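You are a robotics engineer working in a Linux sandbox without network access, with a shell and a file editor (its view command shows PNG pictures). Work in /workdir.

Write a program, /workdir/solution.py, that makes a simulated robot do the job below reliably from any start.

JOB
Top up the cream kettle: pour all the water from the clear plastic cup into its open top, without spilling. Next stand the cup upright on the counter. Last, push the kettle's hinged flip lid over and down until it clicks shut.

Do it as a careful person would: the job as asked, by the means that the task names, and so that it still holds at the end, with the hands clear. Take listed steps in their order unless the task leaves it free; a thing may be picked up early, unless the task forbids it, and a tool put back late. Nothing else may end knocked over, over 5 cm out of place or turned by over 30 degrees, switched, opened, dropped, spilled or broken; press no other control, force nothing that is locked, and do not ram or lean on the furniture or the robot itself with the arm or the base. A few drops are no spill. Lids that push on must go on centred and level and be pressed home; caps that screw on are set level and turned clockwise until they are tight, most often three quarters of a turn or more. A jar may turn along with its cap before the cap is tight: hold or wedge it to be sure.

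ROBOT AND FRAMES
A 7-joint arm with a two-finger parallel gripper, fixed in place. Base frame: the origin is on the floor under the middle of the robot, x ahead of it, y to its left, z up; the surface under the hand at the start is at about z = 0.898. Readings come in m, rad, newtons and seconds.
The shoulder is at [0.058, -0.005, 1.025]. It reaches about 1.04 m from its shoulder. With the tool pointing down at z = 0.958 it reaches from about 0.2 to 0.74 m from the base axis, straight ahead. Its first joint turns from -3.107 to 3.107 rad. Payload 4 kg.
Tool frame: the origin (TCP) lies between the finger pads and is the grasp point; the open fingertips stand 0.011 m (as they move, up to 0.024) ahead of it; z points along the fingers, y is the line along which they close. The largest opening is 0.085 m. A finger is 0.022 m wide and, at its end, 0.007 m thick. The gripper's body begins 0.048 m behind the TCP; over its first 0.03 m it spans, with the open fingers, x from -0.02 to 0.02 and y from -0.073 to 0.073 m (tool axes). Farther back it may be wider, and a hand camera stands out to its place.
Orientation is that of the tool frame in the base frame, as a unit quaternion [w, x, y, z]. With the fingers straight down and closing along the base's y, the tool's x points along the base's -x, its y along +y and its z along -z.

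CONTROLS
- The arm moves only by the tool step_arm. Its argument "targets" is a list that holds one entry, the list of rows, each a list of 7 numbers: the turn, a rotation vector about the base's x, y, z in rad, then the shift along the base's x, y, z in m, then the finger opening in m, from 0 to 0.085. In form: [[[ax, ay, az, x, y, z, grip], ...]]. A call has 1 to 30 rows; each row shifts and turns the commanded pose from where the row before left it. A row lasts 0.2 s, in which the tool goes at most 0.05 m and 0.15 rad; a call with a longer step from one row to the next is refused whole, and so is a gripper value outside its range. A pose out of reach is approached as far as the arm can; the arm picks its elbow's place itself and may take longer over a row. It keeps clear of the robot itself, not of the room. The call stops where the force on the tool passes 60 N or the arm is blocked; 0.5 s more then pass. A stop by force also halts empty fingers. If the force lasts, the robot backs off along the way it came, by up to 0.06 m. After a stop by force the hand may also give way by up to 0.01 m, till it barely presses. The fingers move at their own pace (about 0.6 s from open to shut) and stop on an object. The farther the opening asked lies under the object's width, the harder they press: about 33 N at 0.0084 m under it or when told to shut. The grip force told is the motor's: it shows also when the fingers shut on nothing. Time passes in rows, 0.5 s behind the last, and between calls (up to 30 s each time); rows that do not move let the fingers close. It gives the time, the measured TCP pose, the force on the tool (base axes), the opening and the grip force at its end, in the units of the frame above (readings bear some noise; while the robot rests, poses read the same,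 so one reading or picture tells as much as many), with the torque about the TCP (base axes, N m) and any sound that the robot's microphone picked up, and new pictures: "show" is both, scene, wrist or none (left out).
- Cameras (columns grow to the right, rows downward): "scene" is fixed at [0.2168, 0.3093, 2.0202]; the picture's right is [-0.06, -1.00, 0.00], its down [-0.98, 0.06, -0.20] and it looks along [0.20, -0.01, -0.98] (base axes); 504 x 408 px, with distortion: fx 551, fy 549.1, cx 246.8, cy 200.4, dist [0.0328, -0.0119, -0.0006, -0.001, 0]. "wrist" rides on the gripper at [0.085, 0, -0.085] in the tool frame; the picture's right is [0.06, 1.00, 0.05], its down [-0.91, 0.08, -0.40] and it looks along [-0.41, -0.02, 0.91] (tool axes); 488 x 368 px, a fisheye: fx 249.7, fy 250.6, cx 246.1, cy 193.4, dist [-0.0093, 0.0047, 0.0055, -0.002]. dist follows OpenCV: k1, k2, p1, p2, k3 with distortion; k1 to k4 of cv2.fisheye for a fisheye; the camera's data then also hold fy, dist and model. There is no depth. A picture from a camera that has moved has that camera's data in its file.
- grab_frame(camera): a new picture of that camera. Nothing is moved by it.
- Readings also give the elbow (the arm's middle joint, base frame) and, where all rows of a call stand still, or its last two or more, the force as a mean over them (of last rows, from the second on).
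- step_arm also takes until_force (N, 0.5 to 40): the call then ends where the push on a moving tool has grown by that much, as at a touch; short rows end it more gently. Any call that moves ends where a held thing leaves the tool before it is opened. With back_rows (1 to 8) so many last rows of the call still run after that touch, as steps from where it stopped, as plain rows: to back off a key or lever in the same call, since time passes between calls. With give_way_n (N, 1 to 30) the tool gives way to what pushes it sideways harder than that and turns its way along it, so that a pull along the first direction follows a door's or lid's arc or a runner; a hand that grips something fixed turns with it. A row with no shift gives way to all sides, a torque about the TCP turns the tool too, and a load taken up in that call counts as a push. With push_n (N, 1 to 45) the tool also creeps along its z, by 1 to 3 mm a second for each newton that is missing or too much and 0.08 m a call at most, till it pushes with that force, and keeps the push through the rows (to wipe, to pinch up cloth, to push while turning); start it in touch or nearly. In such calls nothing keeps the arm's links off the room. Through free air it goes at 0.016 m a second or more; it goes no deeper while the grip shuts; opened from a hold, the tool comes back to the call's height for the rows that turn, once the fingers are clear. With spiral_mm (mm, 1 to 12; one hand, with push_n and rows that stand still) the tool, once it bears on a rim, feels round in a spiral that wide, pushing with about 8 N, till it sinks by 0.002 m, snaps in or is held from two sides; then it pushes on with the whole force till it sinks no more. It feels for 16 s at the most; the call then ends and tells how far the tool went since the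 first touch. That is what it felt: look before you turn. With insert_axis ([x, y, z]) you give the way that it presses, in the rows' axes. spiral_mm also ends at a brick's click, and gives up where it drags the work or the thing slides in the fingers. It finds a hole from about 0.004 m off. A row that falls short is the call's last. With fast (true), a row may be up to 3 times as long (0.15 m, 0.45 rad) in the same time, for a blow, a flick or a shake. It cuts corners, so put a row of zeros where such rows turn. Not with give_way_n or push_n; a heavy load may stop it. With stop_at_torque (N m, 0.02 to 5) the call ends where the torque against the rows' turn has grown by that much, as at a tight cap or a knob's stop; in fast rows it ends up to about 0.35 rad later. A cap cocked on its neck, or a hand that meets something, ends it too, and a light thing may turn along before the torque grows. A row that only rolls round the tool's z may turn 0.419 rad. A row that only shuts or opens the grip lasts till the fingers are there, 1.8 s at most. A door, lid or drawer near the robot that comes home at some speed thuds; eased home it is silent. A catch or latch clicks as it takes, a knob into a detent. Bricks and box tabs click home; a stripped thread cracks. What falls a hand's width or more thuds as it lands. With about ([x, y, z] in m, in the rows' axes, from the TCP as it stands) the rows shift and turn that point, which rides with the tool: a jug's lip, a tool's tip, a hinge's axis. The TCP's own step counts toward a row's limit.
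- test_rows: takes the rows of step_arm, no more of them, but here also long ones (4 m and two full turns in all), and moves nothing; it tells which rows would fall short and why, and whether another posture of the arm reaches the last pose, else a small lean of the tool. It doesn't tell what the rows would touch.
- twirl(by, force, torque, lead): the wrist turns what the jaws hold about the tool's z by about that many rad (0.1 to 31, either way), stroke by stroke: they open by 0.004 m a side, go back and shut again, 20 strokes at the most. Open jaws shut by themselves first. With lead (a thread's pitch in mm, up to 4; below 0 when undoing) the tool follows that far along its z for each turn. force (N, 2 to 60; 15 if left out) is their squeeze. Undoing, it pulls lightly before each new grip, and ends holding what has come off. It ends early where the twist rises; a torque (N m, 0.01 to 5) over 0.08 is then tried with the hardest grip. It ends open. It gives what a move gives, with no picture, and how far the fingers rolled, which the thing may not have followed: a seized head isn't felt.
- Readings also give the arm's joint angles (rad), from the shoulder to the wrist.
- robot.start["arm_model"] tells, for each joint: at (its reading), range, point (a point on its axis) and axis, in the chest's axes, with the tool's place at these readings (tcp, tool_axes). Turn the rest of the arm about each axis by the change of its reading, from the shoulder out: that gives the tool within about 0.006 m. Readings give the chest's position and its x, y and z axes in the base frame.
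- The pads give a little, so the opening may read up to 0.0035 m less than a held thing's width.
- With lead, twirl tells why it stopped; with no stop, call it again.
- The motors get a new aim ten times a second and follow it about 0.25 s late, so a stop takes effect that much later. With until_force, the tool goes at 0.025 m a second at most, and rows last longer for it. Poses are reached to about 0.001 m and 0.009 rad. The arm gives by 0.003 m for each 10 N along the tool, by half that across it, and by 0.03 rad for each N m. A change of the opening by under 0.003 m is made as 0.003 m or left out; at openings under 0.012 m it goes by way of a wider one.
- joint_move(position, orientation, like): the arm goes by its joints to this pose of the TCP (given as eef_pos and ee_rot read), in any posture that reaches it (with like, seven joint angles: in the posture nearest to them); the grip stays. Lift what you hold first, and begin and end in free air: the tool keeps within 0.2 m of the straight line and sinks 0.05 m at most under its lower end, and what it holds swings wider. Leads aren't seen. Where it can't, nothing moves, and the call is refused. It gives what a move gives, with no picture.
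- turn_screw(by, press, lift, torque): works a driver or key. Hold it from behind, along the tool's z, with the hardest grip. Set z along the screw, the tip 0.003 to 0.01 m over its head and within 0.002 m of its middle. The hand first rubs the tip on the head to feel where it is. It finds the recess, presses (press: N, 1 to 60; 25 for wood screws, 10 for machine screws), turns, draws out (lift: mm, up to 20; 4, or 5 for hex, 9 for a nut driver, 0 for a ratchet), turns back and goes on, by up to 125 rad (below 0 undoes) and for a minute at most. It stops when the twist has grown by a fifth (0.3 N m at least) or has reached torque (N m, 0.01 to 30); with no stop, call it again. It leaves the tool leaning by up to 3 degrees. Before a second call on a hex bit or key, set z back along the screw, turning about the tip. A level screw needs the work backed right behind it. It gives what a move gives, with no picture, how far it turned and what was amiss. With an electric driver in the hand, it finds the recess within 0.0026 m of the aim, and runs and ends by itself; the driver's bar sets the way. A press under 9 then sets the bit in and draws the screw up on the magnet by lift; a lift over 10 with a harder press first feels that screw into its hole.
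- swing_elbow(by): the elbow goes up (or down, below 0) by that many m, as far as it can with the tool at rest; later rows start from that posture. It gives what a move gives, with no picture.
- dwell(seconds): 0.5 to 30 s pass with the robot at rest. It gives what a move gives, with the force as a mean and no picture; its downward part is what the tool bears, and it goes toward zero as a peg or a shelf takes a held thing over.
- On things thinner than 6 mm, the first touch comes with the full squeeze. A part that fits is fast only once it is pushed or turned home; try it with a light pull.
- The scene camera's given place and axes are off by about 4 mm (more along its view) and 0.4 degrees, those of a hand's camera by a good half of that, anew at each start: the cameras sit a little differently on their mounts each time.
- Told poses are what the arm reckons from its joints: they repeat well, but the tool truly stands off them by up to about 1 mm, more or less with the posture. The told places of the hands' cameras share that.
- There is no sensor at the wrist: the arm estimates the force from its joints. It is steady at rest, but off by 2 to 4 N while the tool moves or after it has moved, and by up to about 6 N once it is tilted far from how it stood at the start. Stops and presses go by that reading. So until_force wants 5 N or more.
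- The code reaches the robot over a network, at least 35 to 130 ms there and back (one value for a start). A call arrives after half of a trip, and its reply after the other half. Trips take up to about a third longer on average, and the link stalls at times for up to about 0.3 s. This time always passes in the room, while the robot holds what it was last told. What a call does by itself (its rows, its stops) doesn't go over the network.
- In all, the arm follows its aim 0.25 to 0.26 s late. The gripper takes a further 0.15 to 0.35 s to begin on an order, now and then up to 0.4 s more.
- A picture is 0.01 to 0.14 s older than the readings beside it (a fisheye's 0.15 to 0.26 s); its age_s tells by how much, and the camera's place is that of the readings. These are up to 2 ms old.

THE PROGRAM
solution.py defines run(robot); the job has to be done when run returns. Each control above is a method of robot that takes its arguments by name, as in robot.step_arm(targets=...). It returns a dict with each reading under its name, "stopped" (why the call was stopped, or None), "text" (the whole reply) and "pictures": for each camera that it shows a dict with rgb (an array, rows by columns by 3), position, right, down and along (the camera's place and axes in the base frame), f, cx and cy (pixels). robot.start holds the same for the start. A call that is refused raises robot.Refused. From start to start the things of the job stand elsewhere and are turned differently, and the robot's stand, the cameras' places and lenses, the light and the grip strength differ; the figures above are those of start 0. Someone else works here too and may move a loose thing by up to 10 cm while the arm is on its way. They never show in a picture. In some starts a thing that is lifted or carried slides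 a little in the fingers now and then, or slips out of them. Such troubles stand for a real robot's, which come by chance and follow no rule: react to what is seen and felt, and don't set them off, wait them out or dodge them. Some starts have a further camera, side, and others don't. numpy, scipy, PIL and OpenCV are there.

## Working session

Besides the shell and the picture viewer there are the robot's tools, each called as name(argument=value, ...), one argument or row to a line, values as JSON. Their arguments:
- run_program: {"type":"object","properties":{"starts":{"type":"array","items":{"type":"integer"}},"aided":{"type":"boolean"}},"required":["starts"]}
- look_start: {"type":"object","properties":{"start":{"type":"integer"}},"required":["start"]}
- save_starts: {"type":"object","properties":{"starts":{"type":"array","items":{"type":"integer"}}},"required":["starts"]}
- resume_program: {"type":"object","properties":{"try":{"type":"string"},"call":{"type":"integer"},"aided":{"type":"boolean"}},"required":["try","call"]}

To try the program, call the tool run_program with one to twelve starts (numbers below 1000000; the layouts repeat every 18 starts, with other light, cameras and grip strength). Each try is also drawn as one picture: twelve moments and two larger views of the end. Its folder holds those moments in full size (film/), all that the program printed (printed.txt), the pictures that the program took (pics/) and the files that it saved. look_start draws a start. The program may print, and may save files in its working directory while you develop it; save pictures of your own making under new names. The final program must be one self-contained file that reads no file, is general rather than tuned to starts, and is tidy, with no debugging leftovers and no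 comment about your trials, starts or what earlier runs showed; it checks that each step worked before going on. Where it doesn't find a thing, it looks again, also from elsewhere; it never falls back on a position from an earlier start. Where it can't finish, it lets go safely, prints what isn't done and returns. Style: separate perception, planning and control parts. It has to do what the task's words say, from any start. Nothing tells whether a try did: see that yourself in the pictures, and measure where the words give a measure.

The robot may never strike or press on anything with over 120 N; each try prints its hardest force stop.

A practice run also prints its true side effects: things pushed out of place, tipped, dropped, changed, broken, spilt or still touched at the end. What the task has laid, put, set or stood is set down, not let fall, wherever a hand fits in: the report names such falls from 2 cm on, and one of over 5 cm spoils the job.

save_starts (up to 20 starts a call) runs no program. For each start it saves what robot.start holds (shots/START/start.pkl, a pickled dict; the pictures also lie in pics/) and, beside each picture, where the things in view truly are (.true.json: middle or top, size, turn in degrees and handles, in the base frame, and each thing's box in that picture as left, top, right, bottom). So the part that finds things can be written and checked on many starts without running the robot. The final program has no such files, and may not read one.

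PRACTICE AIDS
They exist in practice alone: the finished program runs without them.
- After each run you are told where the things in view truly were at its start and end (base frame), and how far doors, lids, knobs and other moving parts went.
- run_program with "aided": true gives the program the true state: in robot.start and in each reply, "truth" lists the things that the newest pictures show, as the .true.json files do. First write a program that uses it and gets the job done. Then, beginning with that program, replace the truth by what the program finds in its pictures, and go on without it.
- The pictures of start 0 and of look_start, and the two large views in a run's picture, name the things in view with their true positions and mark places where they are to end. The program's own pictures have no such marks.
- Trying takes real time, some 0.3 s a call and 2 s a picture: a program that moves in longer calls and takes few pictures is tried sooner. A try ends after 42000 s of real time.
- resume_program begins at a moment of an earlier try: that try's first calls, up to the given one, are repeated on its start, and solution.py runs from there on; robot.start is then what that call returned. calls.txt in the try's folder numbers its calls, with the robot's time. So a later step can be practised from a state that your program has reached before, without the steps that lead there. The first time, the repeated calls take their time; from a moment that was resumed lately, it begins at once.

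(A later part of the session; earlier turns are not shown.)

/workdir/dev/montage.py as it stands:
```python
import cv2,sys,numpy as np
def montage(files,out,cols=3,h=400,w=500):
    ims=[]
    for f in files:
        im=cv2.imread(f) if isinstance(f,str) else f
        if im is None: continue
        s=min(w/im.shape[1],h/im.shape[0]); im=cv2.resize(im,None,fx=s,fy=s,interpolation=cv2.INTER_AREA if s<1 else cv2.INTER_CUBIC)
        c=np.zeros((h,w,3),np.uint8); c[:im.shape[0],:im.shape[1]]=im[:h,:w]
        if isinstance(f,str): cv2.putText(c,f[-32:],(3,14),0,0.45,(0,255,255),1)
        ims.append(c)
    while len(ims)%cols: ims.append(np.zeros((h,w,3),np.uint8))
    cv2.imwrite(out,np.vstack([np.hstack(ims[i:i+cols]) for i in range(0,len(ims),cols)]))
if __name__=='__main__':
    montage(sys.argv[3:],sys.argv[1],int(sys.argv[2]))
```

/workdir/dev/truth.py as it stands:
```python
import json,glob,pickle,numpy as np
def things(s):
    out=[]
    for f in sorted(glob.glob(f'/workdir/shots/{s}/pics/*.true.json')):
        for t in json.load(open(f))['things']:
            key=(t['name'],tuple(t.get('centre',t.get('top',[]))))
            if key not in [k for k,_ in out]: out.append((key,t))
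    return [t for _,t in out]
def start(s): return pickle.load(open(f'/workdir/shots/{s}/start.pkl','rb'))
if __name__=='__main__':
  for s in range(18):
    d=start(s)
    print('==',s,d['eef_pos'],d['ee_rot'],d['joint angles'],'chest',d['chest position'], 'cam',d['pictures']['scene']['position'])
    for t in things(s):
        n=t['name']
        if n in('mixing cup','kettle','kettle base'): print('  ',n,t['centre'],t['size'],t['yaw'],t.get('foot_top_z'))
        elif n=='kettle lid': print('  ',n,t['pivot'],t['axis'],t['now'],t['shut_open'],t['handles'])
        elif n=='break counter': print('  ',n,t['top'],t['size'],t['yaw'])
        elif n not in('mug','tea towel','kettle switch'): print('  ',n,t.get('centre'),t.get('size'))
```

save_starts(
  starts=[18,19,20,21,22,23,24,25,26,27,28,29,30,31,32,33,34,35],
)

```text
shots/18: start.pkl, pics/000_scene.true.json, pics/000_wrist.true.json
shots/19: start.pkl, pics/000_scene.true.json, pics/000_wrist.true.json, pics/000_side.true.json
shots/20: start.pkl, pics/000_scene.true.json, pics/000_wrist.true.json, pics/000_side.true.json
shots/21: start.pkl, pics/000_scene.true.json, pics/000_wrist.true.json, pics/000_side.true.json
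shots/22: start.pkl, pics/000_scene.true.json, pics/000_wrist.true.json, pics/000_side.true.json
shots/23: start.pkl, pics/000_scene.true.json, pics/000_wrist.true.json, pics/000_side.true.json
shots/24: start.pkl, pics/000_scene.true.json, pics/000_wrist.true.json
shots/25: start.pkl, pics/000_scene.true.json, pics/000_wrist.true.json, pics/000_side.true.json
shots/26: start.pkl, pics/000_scene.true.json, pics/000_wrist.true.json, pics/000_side.true.json
shots/27: start.pkl, pics/000_scene.true.json, pics/000_wrist.true.json, pics/000_side.true.json
shots/28: start.pkl, pics/000_scene.true.json, pics/000_wrist.true.json, pics/000_side.true.json
shots/29: start.pkl, pics/000_scene.true.json, pics/000_wrist.true.json, pics/000_side.true.json
shots/30: start.pkl, pics/000_scene.true.json, pics/000_wrist.true.json, pics/000_side.true.json
shots/31: start.pkl, pics/000_scene.true.json, pics/000_wrist.true.json, pics/000_side.true.json
shots/32: start.pkl, pics/000_scene.true.json, pics/000_wrist.true.json
shots/33: start.pkl, pics/000_scene.true.json, pics/000_wrist.true.json, pics/000_side.true.json
shots/34: start.pkl, pics/000_scene.true.json, pics/000_wrist.true.json
shots/35: start.pkl, pics/000_scene.true.json, pics/000_wrist.true.json
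```

```bash
cd /workdir && cat > dev/t.py <<'E'
from truth import *
for s in [0,18,1,19,5,23,13,31,15,33,16,34,8,26]:
    d=start(s)
    print('==',s,d['eef_pos'],d['joint angles'],list(d['pictures']), d['pictures']['wrist']['f'],d['pictures']['wrist']['model'])
    print('   ',[(t['name'][:6],t['centre'],t.get('yaw')) for t in things(s) if t['name'] in('mixing cup','kettle','mug')])
E
cd dev && python3 t.py; cd ..; python3 -c "
import cv2,numpy as np
a=cv2.imread('shots/12/pics/000_scene.png')[180:400,50:320]
b=cv2.imread('shots/2/pics/000_wrist.png')[120:230,290:425]
c=cv2.imread('shots/16/pics/000_scene.png')[120:266,240:420]
d=cv2.imread('shots/13/pics/000_scene.png')[190:336,260:440]
r=lambda i:cv2.resize(i,(675,550),interpolation=cv2.INTER_CUBIC)
im=np.vstack([np.hstack([r(a),r(b)]),np.hstack([r(c),r(d)])])
cv2.imwrite('dev/z.png',(255*(im/255.)**0.6).astype('uint8'))"
```

```text
== 0 [0.4874, 0.0932, 1.1291] [-0.344, 0.429, -0.93, 1.213, 0.34, 1.658, 2.632] ['scene', 'wrist'] 249.7 fisheye
    [('mixing', [0.316, 0.204, 0.948], 153.0), ('kettle', [0.501, 0.445, 1.012], -83.0), ('mug', [0.461, 0.17, 0.946], -41.0), ('mug', [0.404, -0.064, 0.946], -49.0), ('mug', [0.555, -0.149, 0.946], -108.0)]
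== 18 [0.4823, -0.1244, 1.1295] [-0.003, 0.311, 0.424, 1.237, -0.126, 1.618, -2.738] ['scene', 'wrist'] 245.1 fisheye
    [('mixing', [0.316, 0.204, 0.948], 153.0), ('kettle', [0.501, 0.445, 1.012], -83.0), ('mug', [0.555, -0.149, 0.946], -108.0), ('mug', [0.404, -0.064, 0.946], -49.0), ('mug', [0.461, 0.17, 0.946], -41.0)]
== 1 [0.3734, 0.0141, 1.1292] [1.843, -0.44, 1.248, 1.621, 0.417, 1.66, 2.553] ['scene', 'wrist', 'side'] 249.2 fisheye
    [('mixing', [0.401, 0.304, 0.943], -133.0), ('kettle', [0.606, 0.361, 1.007], -110.0), ('mug', [0.506, 0.017, 0.94], -69.0), ('mug', [0.401, -0.22, 0.94], -29.0), ('mug', [0.491, -0.325, 0.94], -142.0)]
== 19 [0.3733, 0.0139, 1.1289] [1.976, -0.592, 1.154, 1.62, 0.546, 1.758, 2.36] ['scene', 'wrist', 'side'] 246.8 fisheye
    [('mixing', [0.401, 0.304, 0.943], -133.0), ('kettle', [0.606, 0.361, 1.007], -110.0), ('mug', [0.506, 0.017, 0.94], -69.0), ('mug', [0.401, -0.22, 0.94], -29.0), ('mug', [0.491, -0.325, 0.94], -142.0)]
== 5 [0.3735, -0.0166, 1.129] [-2.199, -0.738, -1.023, 1.571, -0.661, 1.929, -2.091] ['scene', 'wrist', 'side'] 259.6 fisheye
    [('mixing', [0.387, 0.036, 0.943], -109.0), ('kettle', [0.649, -0.045, 1.007], -134.0), ('mug', [0.301, -0.287, 0.941], -139.0)]
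== 23 [0.3736, -0.0166, 1.1295] [1.789, -0.49, 1.22, 1.62, 0.459, 1.688, 2.587] ['scene', 'wrist', 'side'] 240.3 fisheye
    [('mixing', [0.387, 0.036, 0.943], -109.0), ('kettle', [0.649, -0.045, 1.007], -134.0), ('mug', [0.301, -0.287, 0.941], -139.0)]
== 13 [0.4911, -0.0879, 1.1292] [0.028, 0.305, 0.347, 1.237, -0.103, 1.616, -2.843] ['scene', 'wrist', 'side'] 270.4 fisheye
    [('mixing', [0.484, 0.018, 0.941], 29.0), ('kettle', [0.609, 0.208, 1.005], -52.0), ('mug', [0.579, -0.136, 0.938], -111.0), ('mug', [0.541, -0.284, 0.938], -46.0), ('mug', [0.622, -0.455, 0.938], -82.0)]
== 31 [0.4914, -0.0884, 1.1294] [0.028, 0.305, 0.347, 1.236, -0.103, 1.614, -2.843] ['scene', 'wrist', 'side'] 267.1 fisheye
    [('mixing', [0.484, 0.018, 0.941], 29.0), ('kettle', [0.609, 0.208, 1.005], -52.0), ('mug', [0.579, -0.136, 0.938], -111.0), ('mug', [0.541, -0.284, 0.938], -46.0), ('mug', [0.622, -0.455, 0.938], -82.0)]
== 15 [0.492, 0.0717, 0.9832] [-0.379, 0.489, -0.819, 1.597, 0.374, 1.22, 2.63] ['scene', 'wrist'] 257.9 fisheye
    [('mixing', [0.118, 0.527, 0.942], 104.0), ('kettle', [0.295, 0.63, 1.006], -57.0), ('mug', [0.468, 0.209, 0.939], -12.0), ('mug', [0.608, 0.206, 0.939], -99.0), ('mug', [0.433, 0.4, 0.939], -50.0)]
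== 33 [0.492, 0.0718, 1.1293] [-0.443, 0.466, -1.049, 1.211, 0.401, 1.676, 2.63] ['scene', 'wrist', 'side'] 241.1 fisheye
    [('mixing', [0.118, 0.527, 0.942], 104.0), ('kettle', [0.295, 0.63, 1.006], -57.0), ('mug', [0.468, 0.209, 0.939], -12.0), ('mug', [0.608, 0.206, 0.939], -99.0), ('mug', [0.433, 0.4, 0.939], -50.0)]
== 16 [0.3694, 0.0447, 1.1293] [1.824, -0.316, 1.3, 1.623, 0.305, 1.604, 2.616] ['scene', 'wrist'] 265.8 fisheye
    [('mixing', [0.356, 0.483, 0.95], -93.0), ('kettle', [0.607, 0.413, 1.014], -82.0), ('mug', [0.402, -0.045, 0.947], -89.0), ('mug', [0.557, 0.057, 0.947], -71.0), ('mug', [0.529, -0.228, 0.947], -107.0)]
== 34 [0.3695, 0.0447, 1.1291] [2.07, -0.592, 1.15, 1.621, 0.545, 1.758, 2.26] ['scene', 'wrist'] 264.6 fisheye
    [('mixing', [0.356, 0.483, 0.95], -93.0), ('kettle', [0.607, 0.413, 1.014], -82.0), ('mug', [0.402, -0.045, 0.947], -89.0), ('mug', [0.557, 0.057, 0.947], -71.0), ('mug', [0.529, -0.228, 0.947], -107.0)]
== 8 [0.3723, 0.0236, 1.1293] [2.004, -0.592, 1.152, 1.62, 0.545, 1.758, 2.323] ['scene', 'wrist', 'side'] 250.6 fisheye
    [('mixing', [0.342, 0.12, 0.941], -40.0), ('kettle', [0.548, 0.381, 1.005], -103.0), ('mug', [0.419, -0.02, 0.939], -70.0), ('mug', [0.527, 0.13, 0.939], -123.0), ('mug', [0.491, -0.24, 0.939], -130.0)]
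== 26 [0.3721, 0.0242, 1.1297] [1.859, -0.422, 1.255, 1.621, 0.401, 1.651, 2.545] ['scene', 'wrist', 'side'] 244.1 fisheye
    [('mixing', [0.342, 0.12, 0.941], -40.0), ('kettle', [0.548, 0.381, 1.005], -103.0), ('mug', [0.419, -0.02, 0.939], -70.0), ('mug', [0.527, 0.13, 0.939], -123.0), ('mug', [0.491, -0.24, 0.939], -130.0)]
```

View /workdir/dev/z.png

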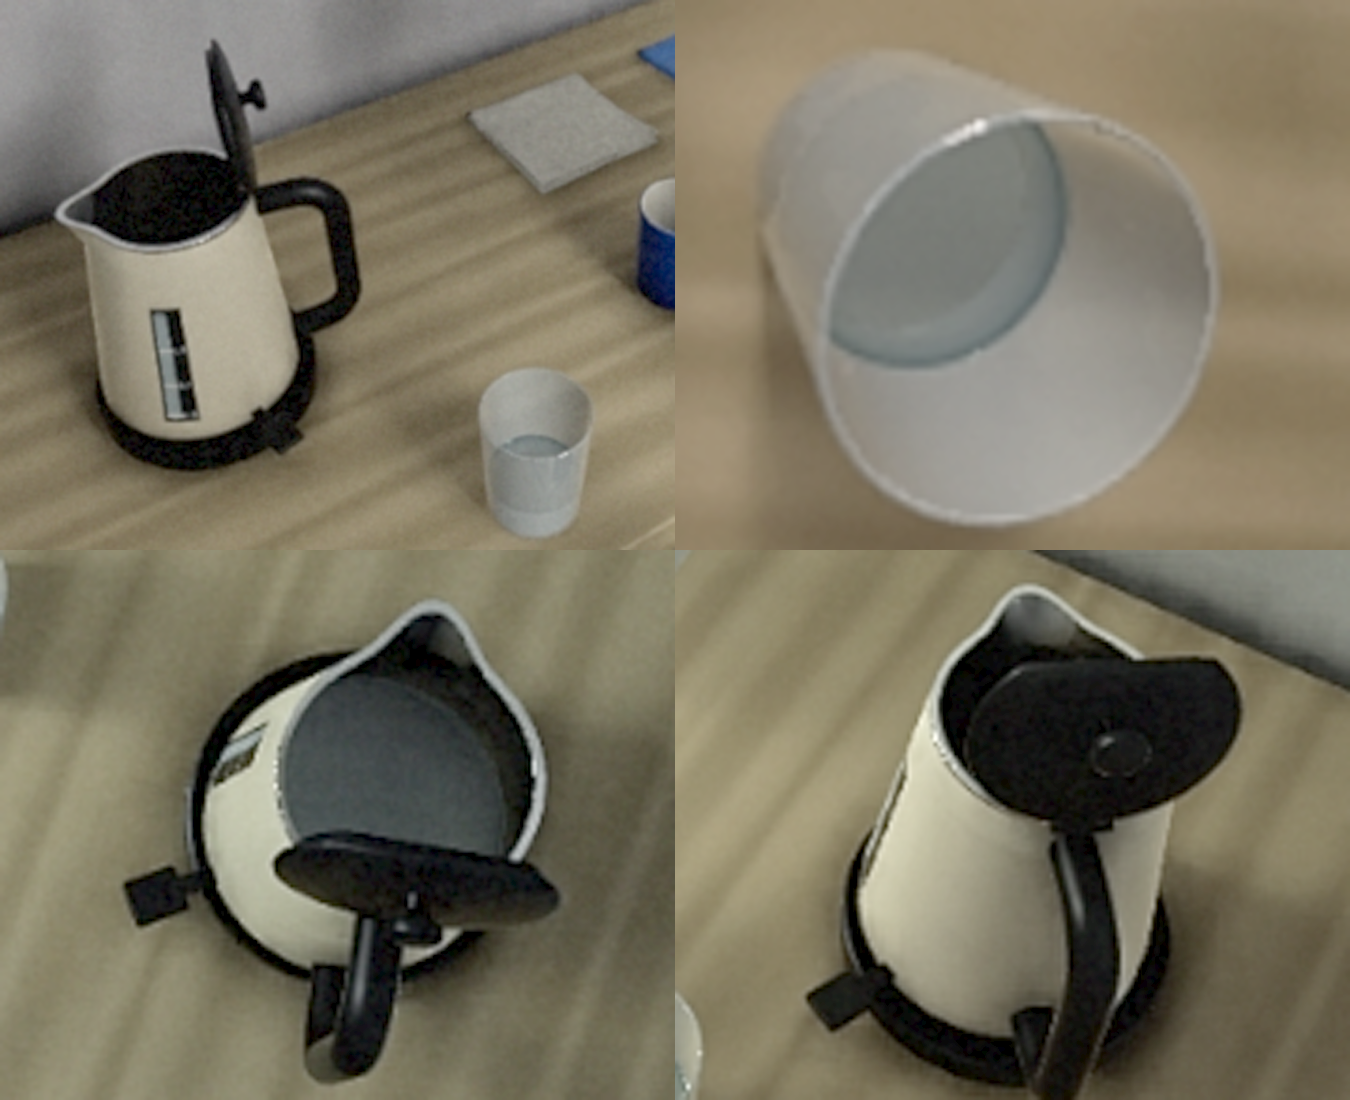

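```bash
cd /workdir && cat > dev/base0.py <<'E'
import numpy as np, cv2, pickle, time
from scipy.spatial.transform import Rotation as Rot
UP=np.array([0,0,1.])
def unit(v): v=np.asarray(v,float); return v/np.linalg.norm(v)
def heading(a): return np.array([np.cos(a),np.sin(a),0.])
def rotv(v): return Rot.from_rotvec(v).as_matrix()
def tool_frame(az,dip):
    a=heading(az); z=a*np.cos(dip)-UP*np.sin(dip); x=a*np.sin(dip)+UP*np.cos(dip)
    return np.column_stack([x,np.cross(z,x),z])
class Arm:
    def __init__(s,robot):
        s.r=robot; s.log=[]; s.take(robot.start); s.p,s.R=s.pos.copy(),s.rot.copy(); s.grip=0.085
    def take(s,d):
        s.last=d; s.pos=np.array(d['eef_pos']); w,x,y,z=d['ee_rot']; s.rot=Rot.from_quat([x,y,z,w]).as_matrix(); s.q=np.array(d['joint angles']); s.f=np.array(d['wrist_force'])
        return d
    def rows(s,p,R,v=0.04,w=0.12):
        dp=p-s.p; dr=Rot.from_matrix(R@s.R.T).as_rotvec()
        n=max(1,int(np.ceil(max(np.linalg.norm(dp)/v,np.linalg.norm(dr)/w))))
        return [[*(dr/n),*(dp/n),s.grip] for _ in range(n)]
    def go(s,p,R=None,v=0.04,w=0.12,show=None,tag='',**kw):
        R=s.R if R is None else R; p=np.array(p,float)
        rows=s.rows(p,R,v,w)
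        for i in range(0,len(rows),30):
            k=dict(kw)
            if show and i+30>=len(rows): k['show']=show
            d=s.take(s.r.step_arm(targets=[np.array(rows[i:i+30]).tolist()],**k))
            if d['stopped']: break
        s.p,s.R=p,R
        e=np.linalg.norm(s.pos-p); er=np.linalg.norm(Rot.from_matrix(R@s.rot.T).as_rotvec())
        print(tag,'t',d['time_s'],'err',np.round(s.pos-p,4),round(er,4),'q',np.round(s.q,2),'f',s.f,'g',d['grip_width'],d['gripper_force'],d['stopped'])
        if d['stopped'] or e>0.01: s.p,s.R=s.pos.copy(),s.rot.copy(); print(d['text'])
        if show: s.log.append((tag,d))
        return d
def thing(d,name):
    return [t for t in (d['truth']['things'] if isinstance(d['truth'],dict) else d['truth']) if t['name']==name][0]
E
cat dev/base0.py - > solution.py <<'E'
def run(robot):
    a=Arm(robot); D=np.radians
    print(robot.start['truth'])
    cup=np.array(thing(robot.start,'mixing cup')['centre']); k=thing(robot.start,'kettle'); K=np.array(k['centre'])-0.026*heading(D(k['yaw'])); K[2]=k['foot_top_z'][1]
    a.go(a.p+[0,0,0.25],show='both',tag='up')
    print(a.last['text']); print([k for k in a.last])
    R=a.R
    a.go(K+[-0.05,0,0.2],tool_frame(D(180),D(110)),show='both',tag='k1')
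    a.go(K+[0.03,0.05,0.15],tool_frame(D(180),D(100)),show='both',tag='k2')
    a.go(K+[-0.02,0.05,0.17],tool_frame(D(90),D(90)),show='both',tag='k3')
    a.go(K+[-0.1,0.0,0.15],tool_frame(D(10),D(60)),show='both',tag='k4')
    a.go(K+[-0.17,-0.02,0.0],tool_frame(D(10),D(20)),show='both',tag='k5')
    a.go(cup+[-0.05,0,0.25],tool_frame(D(10),D(70)),show='both',tag='c1')
    a.go(cup+[-0.05,0,0.12],tool_frame(D(10),D(70)),show='both',tag='c2')
    a.go(cup+[-0.09,-0.0,0.06],tool_frame(D(0),D(45)),show='both',tag='c3')
    a.go(cup+[-0.07,-0.0,0.0],tool_frame(D(0),D(35)),show='both',tag='c4')
    d=robot.grab_frame(camera='side'); print(d['text'],list(d)); a.log.append(('side',d))
    print(robot.test_rows(targets=[[[0,0,0,0.1,0,0,0.085],[0,0,0,1,0,0,0.085]]]))
    pickle.dump(a.log,open('log.pkl','wb'))
E
```

```text
(no output)
```

run_program(
  starts=[10],
  aided=true,
)

```text
start 10: the program ran to its end; ended at 22 s after 12 calls; force stops 0; side effects: none; picture: runs/003_start10/film.png
truly, at the start (base frame, m): mixing cup middle [0.512, 0.068, 0.946], turned 178.0 degrees; kettle middle [0.548, 0.405, 1.01], turned -86.0 degrees; break counter top [0.549, -0.163, 0.896], turned -88.0 degrees; kettle lid middle [0.551, 0.383, 1.169], turned to 82.0 degrees (shut 0.0, open 82.0); mug middle [0.428, -0.114, 0.944], turned -146.0 degrees; mug middle [0.379, -0.233, 0.944], turned -118.0 degrees; tea towel middle [0.683, -0.017, 0.899], its own corners [[0.604, 0.057, 0.897], [0.603, 0.05, 0.899], [0.607, 0.051, 0.901], [0.611, 0.054, 0.903]], 27% lying open; kettle switch middle [0.454, 0.374, 0.934], turned to 0.0 degrees (shut 0.0, open 14.0); mug middle [0.522, -0.33, 0.944], turned -64.0 degrees
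truly, at the end (base frame, m): mixing cup middle [0.512, 0.068, 0.946], turned 178.0 degrees; kettle middle [0.548, 0.405, 1.01], turned -86.0 degrees; break counter top [0.549, -0.163, 0.896], turned -88.0 degrees; kettle lid middle [0.551, 0.383, 1.169], turned to 82.0 degrees (shut 0.0, open 82.0); mug middle [0.428, -0.114, 0.944], turned -146.0 degrees; tea towel middle [0.683, -0.017, 0.899], its own corners [[0.604, 0.057, 0.897], [0.603, 0.05, 0.899], [0.607, 0.051, 0.901], [0.611, 0.054, 0.903]], 27% lying open; mug middle [0.379, -0.233, 0.944], turned -118.0 degrees; kettle switch middle [0.454, 0.374, 0.934], turned to 0.0 degrees (shut 0.0, open 14.0); kettle base middle [0.547, 0.435, 0.908], turned -102.0 degrees; mug middle [0.522, -0.33, 0.944], turned -64.0 degrees; tea towel middle [0.693, -0.257, 0.899], its own corners [[0.608, -0.19, 0.897], [0.608, -0.197, 0.899], [0.612, -0.196, 0.901], [0.615, -0.193, 0.903]], 27% lying open
truly, parts that move: kettle lid turns from 0 (shut) to 82 (open) degrees: 82 at the start, 82 to 82 on the way, 82 at the end; kettle switch turns from 0 (shut) to 14 (open) degrees: 0 at the start, 0 to 0 on the way, 0 at the end
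ruth', 'pictures']
{'stopped': None, 'text': 'would fall short: row 2 (row 2: joint 7 at its end (1 is at the shoulder); short by 0.54 m and 0.0 rad; no clear posture reaches the last pose from here)', 'would fall short': 'row 2 (row 2: joint 7 at its end (1 is at the shoulder); short by 0.54 m and 0.0 rad; no clear posture reaches the last pose from here)', 'truth': [{'name': 'mixing cup', 'centre': [0.512, 0.068, 0.946], 'size': [0.084, 0.082, 0.1], 'yaw': 178.0, 'tilt': 0, 'foot_top_z': [0.896, 0.996]}, {'name': 'kettle', 'centre': [0.548, 0.405, 1.01], 'size': [0.219, 0.156, 0.196], 'yaw': -86.0, 'tilt': 0, 'foot_top_z': [0.912, 1.108], 'handles': [[0.555, 0.312, 1.025]]}, {'name': 'break counter', 'top': [0.549, -0.163, 0.896], 'size': [1.74, 0.56], 'yaw': -88.0}, {'name': 'kettle lid', 'centre': [0.551, 0.383, 1.169], 'handles': [[0.552, 0.362, 1.188]], 'moves': 'turns', 'axis': [1.0, 0.07, 0.0], 'pivot': [0.551, 0.375, 1.111], 'now': 82.0, 'shut_open': [0.0, 82.0]}, {'name': 'mug', 'centre': [0.428, -0.114, 0.944], 'size': [0.116, 0.078, 0.095], 'yaw': -146.0, 'tilt': 0, 'foot_top_z': [0.896, 0.991], 'handles': [[0.384, -0.145, 0.952]]}, {'name': 'tea towel', 'centre': [0.683, -0.017, 0.899], 'corners': [[0.762, -0.09, 0.897], [0.754, 0.059, 0.897], [0.604, 0.057, 0.897], [0.613, -0.094, 0.897]], 'top_z': 0.911, 'own_corners': [[0.604, 0.057, 0.897], [0.603, 0.05, 0.899], [0.607, 0.051, 0.901], [0.611, 0.054, 0.903]], 'lies_open': 0.27}, {'name': 'mug', 'centre': [0.379, -0.233, 0.944], 'size': [0.116, 0.078, 0.095], 'yaw': -118.0, 'tilt': 0, 'foot_top_z': [0.896, 0.991], 'handles': [[0.354, -0.281, 0.952]]}, {'name': 'kettle switch', 'centre': [0.454, 0.374, 0.934], 'handles': [[0.45, 0.371, 0.938]], 'moves': 'turns', 'axis': [0.56, -0.83, 0.0], 'pivot': [0.486,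 0.396, 0.934], 'now': 0.0, 'shut_open': [0.0, 14.0]}, {'name': 'kettle base', 'centre': [0.547, 0.435, 0.908], 'size': [0.179, 0.179, 0.023], 'yaw': -102.0, 'tilt': 0, 'foot_top_z': [0.896, 0.919]}, {'name': 'mug', 'centre': [0.522, -0.33, 0.944], 'size': [0.116, 0.078, 0.095], 'yaw': -64.0, 'tilt': 0, 'foot_top_z': [0.896, 0.991], 'handles': [[0.545, -0.378, 0.952]]}, {'name': 'tea towel', 'centre': [0.693, -0.257, 0.899], 'corners': [[0.778, -0.322, 0.898], [0.758, -0.175, 0.897], [0.608, -0.19, 0.897], [0.63, -0.34, 0.897]], 'top_z': 0.911, 'own_corners': [[0.608, -0.19, 0.897], [0.608, -0.197, 0.899], [0.612, -0.196, 0.901], [0.615, -0.193, 0.903]], 'lies_open': 0.27}], 'pictures': {}}
```

```bash
cd /workdir && ls runs/003_start10 runs/003_start10/*/ | head -70 | tr '\n' ' '; cut -c1-260 runs/003_start10/printed.txt | tail -n +2 | head -60; cat runs/003_start10/calls.txt | cut -c1-200 | head -4
```

```text
runs/003_start10: calls.txt film film.png log.pkl pics printed.txt solution.py  runs/003_start10/film/: 00_0s.png 01_2s.png 02_4s.png 03_5s.png 04_6s.png 05_9s.png 06_13s.png 07_16s.png 08_18s.png 09_20s.png 10_21s.png 11_22s.png  runs/003_start10/pics/: 000_scene.json 000_scene.png 000_side.json 000_side.png 000_wrist.json 000_wrist.png 001_scene.json 001_scene.png 001_wrist.json 001_wrist.png 002_scene.json 002_scene.png 002_wrist.json 002_wrist.png 003_scene.json 003_scene.png 003_wrist.json 003_wrist.png 004_scene.json 004_scene.png 004_wrist.json 004_wrist.png 005_scene.json 005_scene.png 005_wrist.json 005_wrist.png 006_scene.json 006_scene.png 006_wrist.json 006_wrist.png 007_scene.json 007_scene.png 007_wrist.json 007_wrist.png 008_scene.json 008_scene.png 008_wrist.json 008_wrist.png 009_scene.json 009_scene.png 009_wrist.json 009_wrist.png 010_scene.json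 010_scene.png 010_wrist.json 010_wrist.png up t 2.5 err [-0.0007  0.0009 -0.1012] 0.002 q [ 2.12 -0.14  1.85  1.05  0.15  2.05  2.94] f [ 0.2  1.4 -0.7] g 0.0851 0.1 None
time_s: 2.5
eef_pos: [0.3713, 0.0228, 1.2779]
ee_rot: [-0.001, 0.0, 1.0, 0.002]
wrist_force: [0.2, 1.4, -0.7]
torque: [-0.15, 0.1, -0.23]
grip_width: 0.0851
gripper_force: 0.1
joint angles: [2.124, -0.145, 1.848, 1.047, 0.154, 2.051, 2.941]
elbow: [0.0999, -0.0401, 1.4421]
out of reach, approached as far as the arm can: row 5 (row 5: joint 6 at its end (1 is at the shoulder); short by 0.03 m and 0.0 rad)
joints allow a turn about the tool's z of: [6.109, 0.0]
chest position: [-0.0001, 0.0001, 1.0248]
chest axes: [[1.0, 0.0, 0.0], [0.0, 1.0, 0.0], [0.0, 0.0, 1.0]]
time_s: 2.5
eef_pos: [0.3713, 0.0228, 1.2779]
ee_rot: [-0.001, 0.0, 1.0, 0.002]
wrist_force: [0.2, 1.4, -0.7]
torque: [-0.15, 0.1, -0.23]
grip_width: 0.0851
gripper_force: 0.1
joint angles: [2.124, -0.145, 1.848, 1.047, 0.154, 2.051, 2.941]
elbow: [0.0999, -0.0401, 1.4421]
out of reach, approached as far as the arm can: row 5 (row 5: joint 6 at its end (1 is at the shoulder); short by 0.03 m and 0.0 rad)
joints allow a turn about the tool's z of: [6.109, 0.0]
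chest position: [-0.0001, 0.0001, 1.0248]
chest axes: [[1.0, 0.0, 0.0], [0.0, 1.0, 0.0], [0.0, 0.0, 1.0]]
['stopped', 'text', 'time_s', 'eef_pos', 'ee_rot', 'wrist_force', 'torque', 'grip_width', 'gripper_force', 'joint angles', 'elbow', 'out of reach, approached as far as the arm can', "joints allow a turn about the tool's z of", 'chest position', 'chest axes', '
k1 t 4.1 err [-0.0699 -0.2306 -0.0184] 0.1989 q [ 3.07 -0.38  1.96  0.78  0.55  2.06  2.37] f [ 0.1  1.3 -0.1] g 0.0851 0.0 None
time_s: 4.1
eef_pos: [0.4263, 0.2003, 1.2896]
ee_rot: [0.075, 0.002, 0.997, 0.0]
wrist_force: [0.1, 1.3, -0.1]
torque: [-0.12, -0.08, -0.05]
grip_width: 0.0851
gripper_force: 0.0
joint angles: [3.072, -0.379, 1.962, 0.784, 0.55, 2.059, 2.367]
elbow: [0.211, 0.0038, 1.418]
out of reach, approached as far as the arm can: row 5 (row 5: joint 1, 6 at its end (1 is at the shoulder); short by 0.008 m and 0.0 rad)
joints allow a turn about the tool's z of: [5.411, -0.698]
chest position: [-0.0001, 0.0001, 1.0248]
chest axes: [[1.0, 0.0001, 0.0], [-0.0001, 1.0, 0.0], [0.0, 0.0, 1.0]]
k2 t 5.0 err [-0.1481 -0.2772  0.0309] 0.0228 q [ 3.07 -0.39  1.93  0.78  0.57  2.06  2.35] f [0.7 0.7 0. ] g 0.0851 0.0 None
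time_s: 5.0
eef_pos: [0.4281, 0.2037, 1.2889]
ee_rot: [0.076, 0.001, 0.997, 0.002]
wrist_force: [0.7, 0.7, 0.0]
torque: [-0.01, 0.04, -0.07]
grip_width: 0.0851
gripper_force: 0.0
joint angles: [3.074, -0.393, 1.93, 0.782, 0.574, 2.059, 2.353]
elbow: [0.2162, 0.0039, 1.4159]
out of reach, approached as far as the arm can: row 1 (row 1: joint 1, 6 at its end (1 is at the shoulder); short by 0.036 m and 0.0 rad)
joints allow a turn about the tool's z of: [5.411, -0.698]
chest position: [-0.0001, 0.0001, 1.0248]
chest axes: [[1.0, 0.0, 0.0], [0.0, 1.0, 0.0], [0.0, 0.0, 1.0]]
k3 t 5.8 err [-0.0971 -0.2745  0.0093] 1.5573 q [ 3.06 -0.4   1.88  0.8   0.6   2.05  2.31] f [ 0.4  0.7 -0.5] g 0.0851 0.0 None
time_s: 5.8
eef_pos: [0.4291, 0.2064, 1.2873]
ee_rot: [0.08, 0.01, 0.997, 0.005]
1 2.5 s step_arm
2 4.1 s step_arm
3 5.0 s step_arm
4 5.8 s step_arm
```

View /workdir/runs/003_start10/film.png

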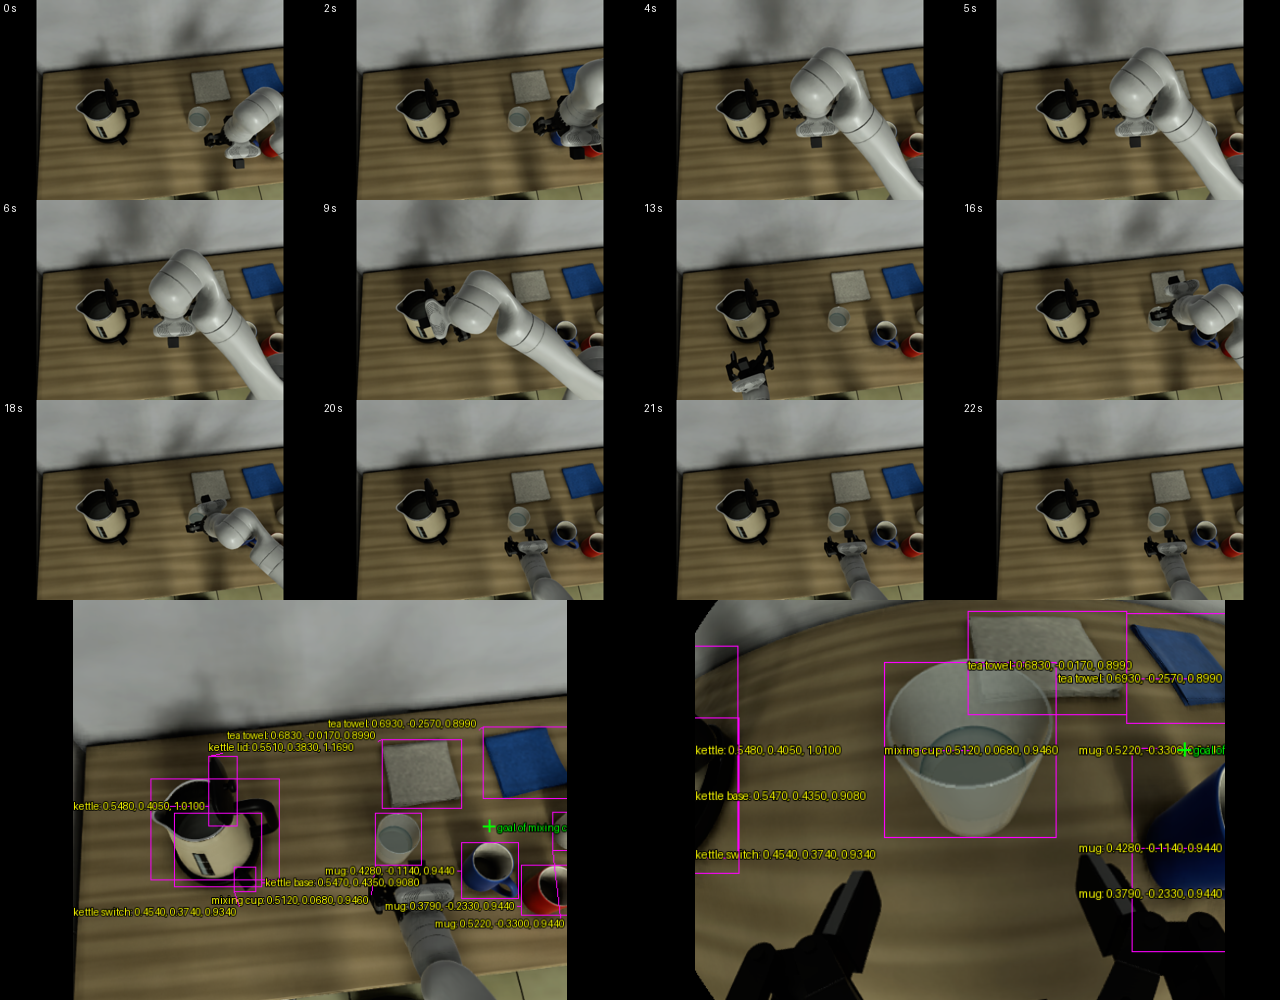

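```bash
cd /workdir && grep -E "^(k|c)[0-9] " runs/003_start10/printed.txt | cut -c1-200; python3 dev/montage.py dev/m1.png 3 runs/003_start10/pics/0{04,05,06,07,08,09}_wrist.png
```

```text
k1 t 4.1 err [-0.0699 -0.2306 -0.0184] 0.1989 q [ 3.07 -0.38  1.96  0.78  0.55  2.06  2.37] f [ 0.1  1.3 -0.1] g 0.0851 0.0 None
k2 t 5.0 err [-0.1481 -0.2772  0.0309] 0.0228 q [ 3.07 -0.39  1.93  0.78  0.57  2.06  2.35] f [0.7 0.7 0. ] g 0.0851 0.0 None
k3 t 5.8 err [-0.0971 -0.2745  0.0093] 1.5573 q [ 3.06 -0.4   1.88  0.8   0.6   2.05  2.31] f [ 0.4  0.7 -0.5] g 0.0851 0.0 None
k4 t 8.9 err [-0.009  -0.1256  0.0178] 1.6515 q [ 3.07 -0.44  1.7   0.93  0.65  1.78  0.82] f [ 0.5  2.  -0.2] g 0.0851 0.0 None
k5 t 13.1 err [ 0.0036 -0.0078  0.0096] 0.1079 q [ 1.86  0.25  0.5   2.04  1.42  0.93 -2.07] f [0.  2.  2.1] g 0.0851 0.2 None
c1 t 16.4 err [-0.0005  0.0006 -0.0001] 0.008 q [ 1.83 -0.34  1.2   1.49  0.46  1.44 -0.41] f [-0.4  2.2 -1.2] g 0.0851 0.0 None
c2 t 17.8 err [-0.0004  0.      0.0001] 0.0031 q [ 1.86 -0.37  1.33  1.88  0.54  1.05 -0.52] f [-0.2  2.2  0.7] g 0.0851 0.1 None
c3 t 19.9 err [-0.      0.0004 -0.0001] 0.0062 q [ 0.93 -0.2   0.41  2.5   1.36  0.43 -1.67] f [0.9 2.  1.3] g 0.0851 0.2 None
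c4 t 21.2 err [-0.0183  0.0004  0.0519] 0.1544 q [ 0.67 -0.15  0.19  2.53  1.57  0.36 -1.89] f [0.2 2.8 1.3] g 0.0851 0.1 None
```

View /workdir/dev/m1.png

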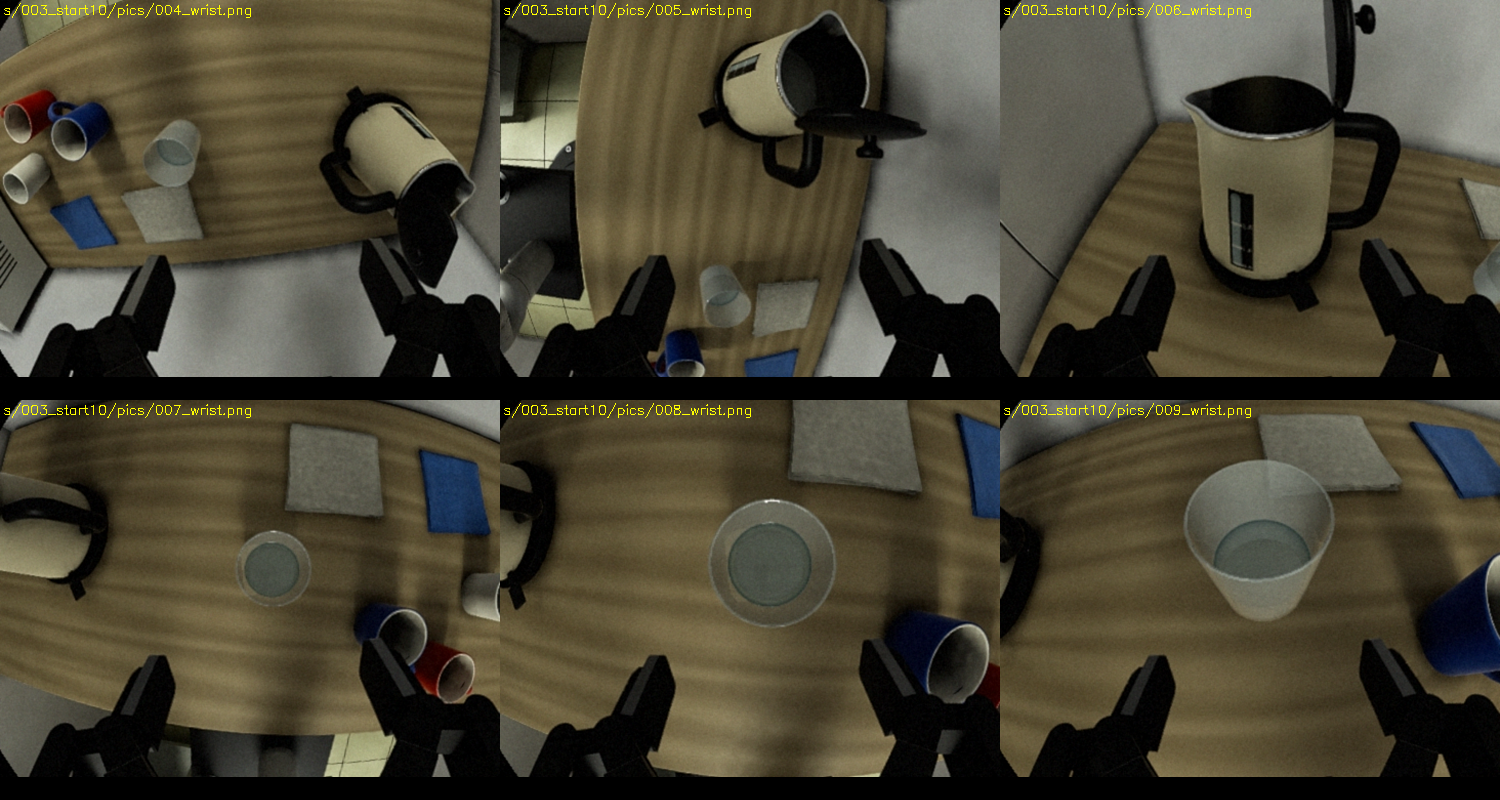

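```bash
cd /workdir && cat > dev/cam0.py <<'E'
import numpy as np, cv2
def project(p,P):
    P=np.asarray(P,float); d=P-np.array(p['position']); x,y,z=d@np.array(p['right']),d@np.array(p['down']),d@np.array(p['along'])
    k=p['dist']
    if p['model']=='fisheye':
        r=np.hypot(x,y)+1e-12; t=np.arctan2(r,z); td=t*(1+k[0]*t**2+k[1]*t**4+k[2]*t**6+k[3]*t**8); u,v=x*td/r,y*td/r
    else:
        a,b=x/z,y/z; r2=a*a+b*b; g=1+k[0]*r2+k[1]*r2**2+k[4]*r2**3
        u=a*g+2*k[2]*a*b+k[3]*(r2+2*a*a); v=b*g+k[2]*(r2+2*b*b)+2*k[3]*a*b
    return np.stack([p['f']*u+p['cx'],p['fy']*v+p['cy']],-1)
def ortho(p,o,e1,e2,ext=(-0.1,0.1,-0.1,0.1),res=0.0004,grid=0.01,gamma=0.6):
    a=np.arange(ext[0],ext[1],res); b=np.arange(ext[3],ext[2],-res)
    P=np.array(o)+a[None,:,None]*np.array(e1)+b[:,None,None]*np.array(e2)
    uv=project(p,P).astype(np.float32)
    im=cv2.remap(p['rgb'][...,::-1].copy(),uv[...,0],uv[...,1],cv2.INTER_CUBIC); im=(255*(im/255.)**gamma).astype('uint8')
    if grid:
        for g in np.arange(-0.5,0.5,grid):
            for h in np.arange(-0.5,0.5,grid):
                x=int(round((g-ext[0])/res)); y=int(round((ext[3]-h)/res))
                big=abs(g/(5*grid)-round(g/(5*grid)))<1e-3 and abs(h/(5*grid)-round(h/(5*grid)))<1e-3
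                cv2.circle(im,(x,y),3 if big else 1,(0,0,255) if abs(g)<1e-6 or abs(h)<1e-6 else (0,255,0),-1)
    return im
E
cat > dev/t.py <<'E'
from cam0 import *; from base0 import *
L=dict(pickle.load(open('../runs/003_start10/log.pkl','rb')))
K=np.array([0.547,0.435,1.108]); h=heading(np.radians(-86)); s=np.cross(UP,h)
C=np.array([0.513,0.068,0.996])
w=lambda t:L[t]['pictures']['wrist']
a=ortho(w('k5'),K,h,UP,(-0.14,0.14,-0.22,0.13),0.0005)
b=ortho(w('k4'),K,h,s,(-0.1,0.1,-0.0875,0.0875),0.00025)
c=ortho(w('c2'),C,[1,0,0],[0,1,0],(-0.06,0.06,-0.06,0.06),0.00025)
d=ortho(w('c4'),C,[0,-1,0],UP,(-0.06,0.06,-0.11,0.01),0.00025)
e=ortho(w('c4'),C-[0,0,0.1],[0,-1,0],[1,0,0],(-0.05,0.05,-0.06,0.06),0.00025)
top=np.hstack([a[:700],b[:700]]); bot=np.hstack([c[:480],d[:480],e[:480]]); W=min(top.shape[1],bot.shape[1])
cv2.imwrite('z.png',np.vstack([top[:,:W],bot[:,:W]]))
E
cd dev && python3 t.py
```

```text
(no output)
```

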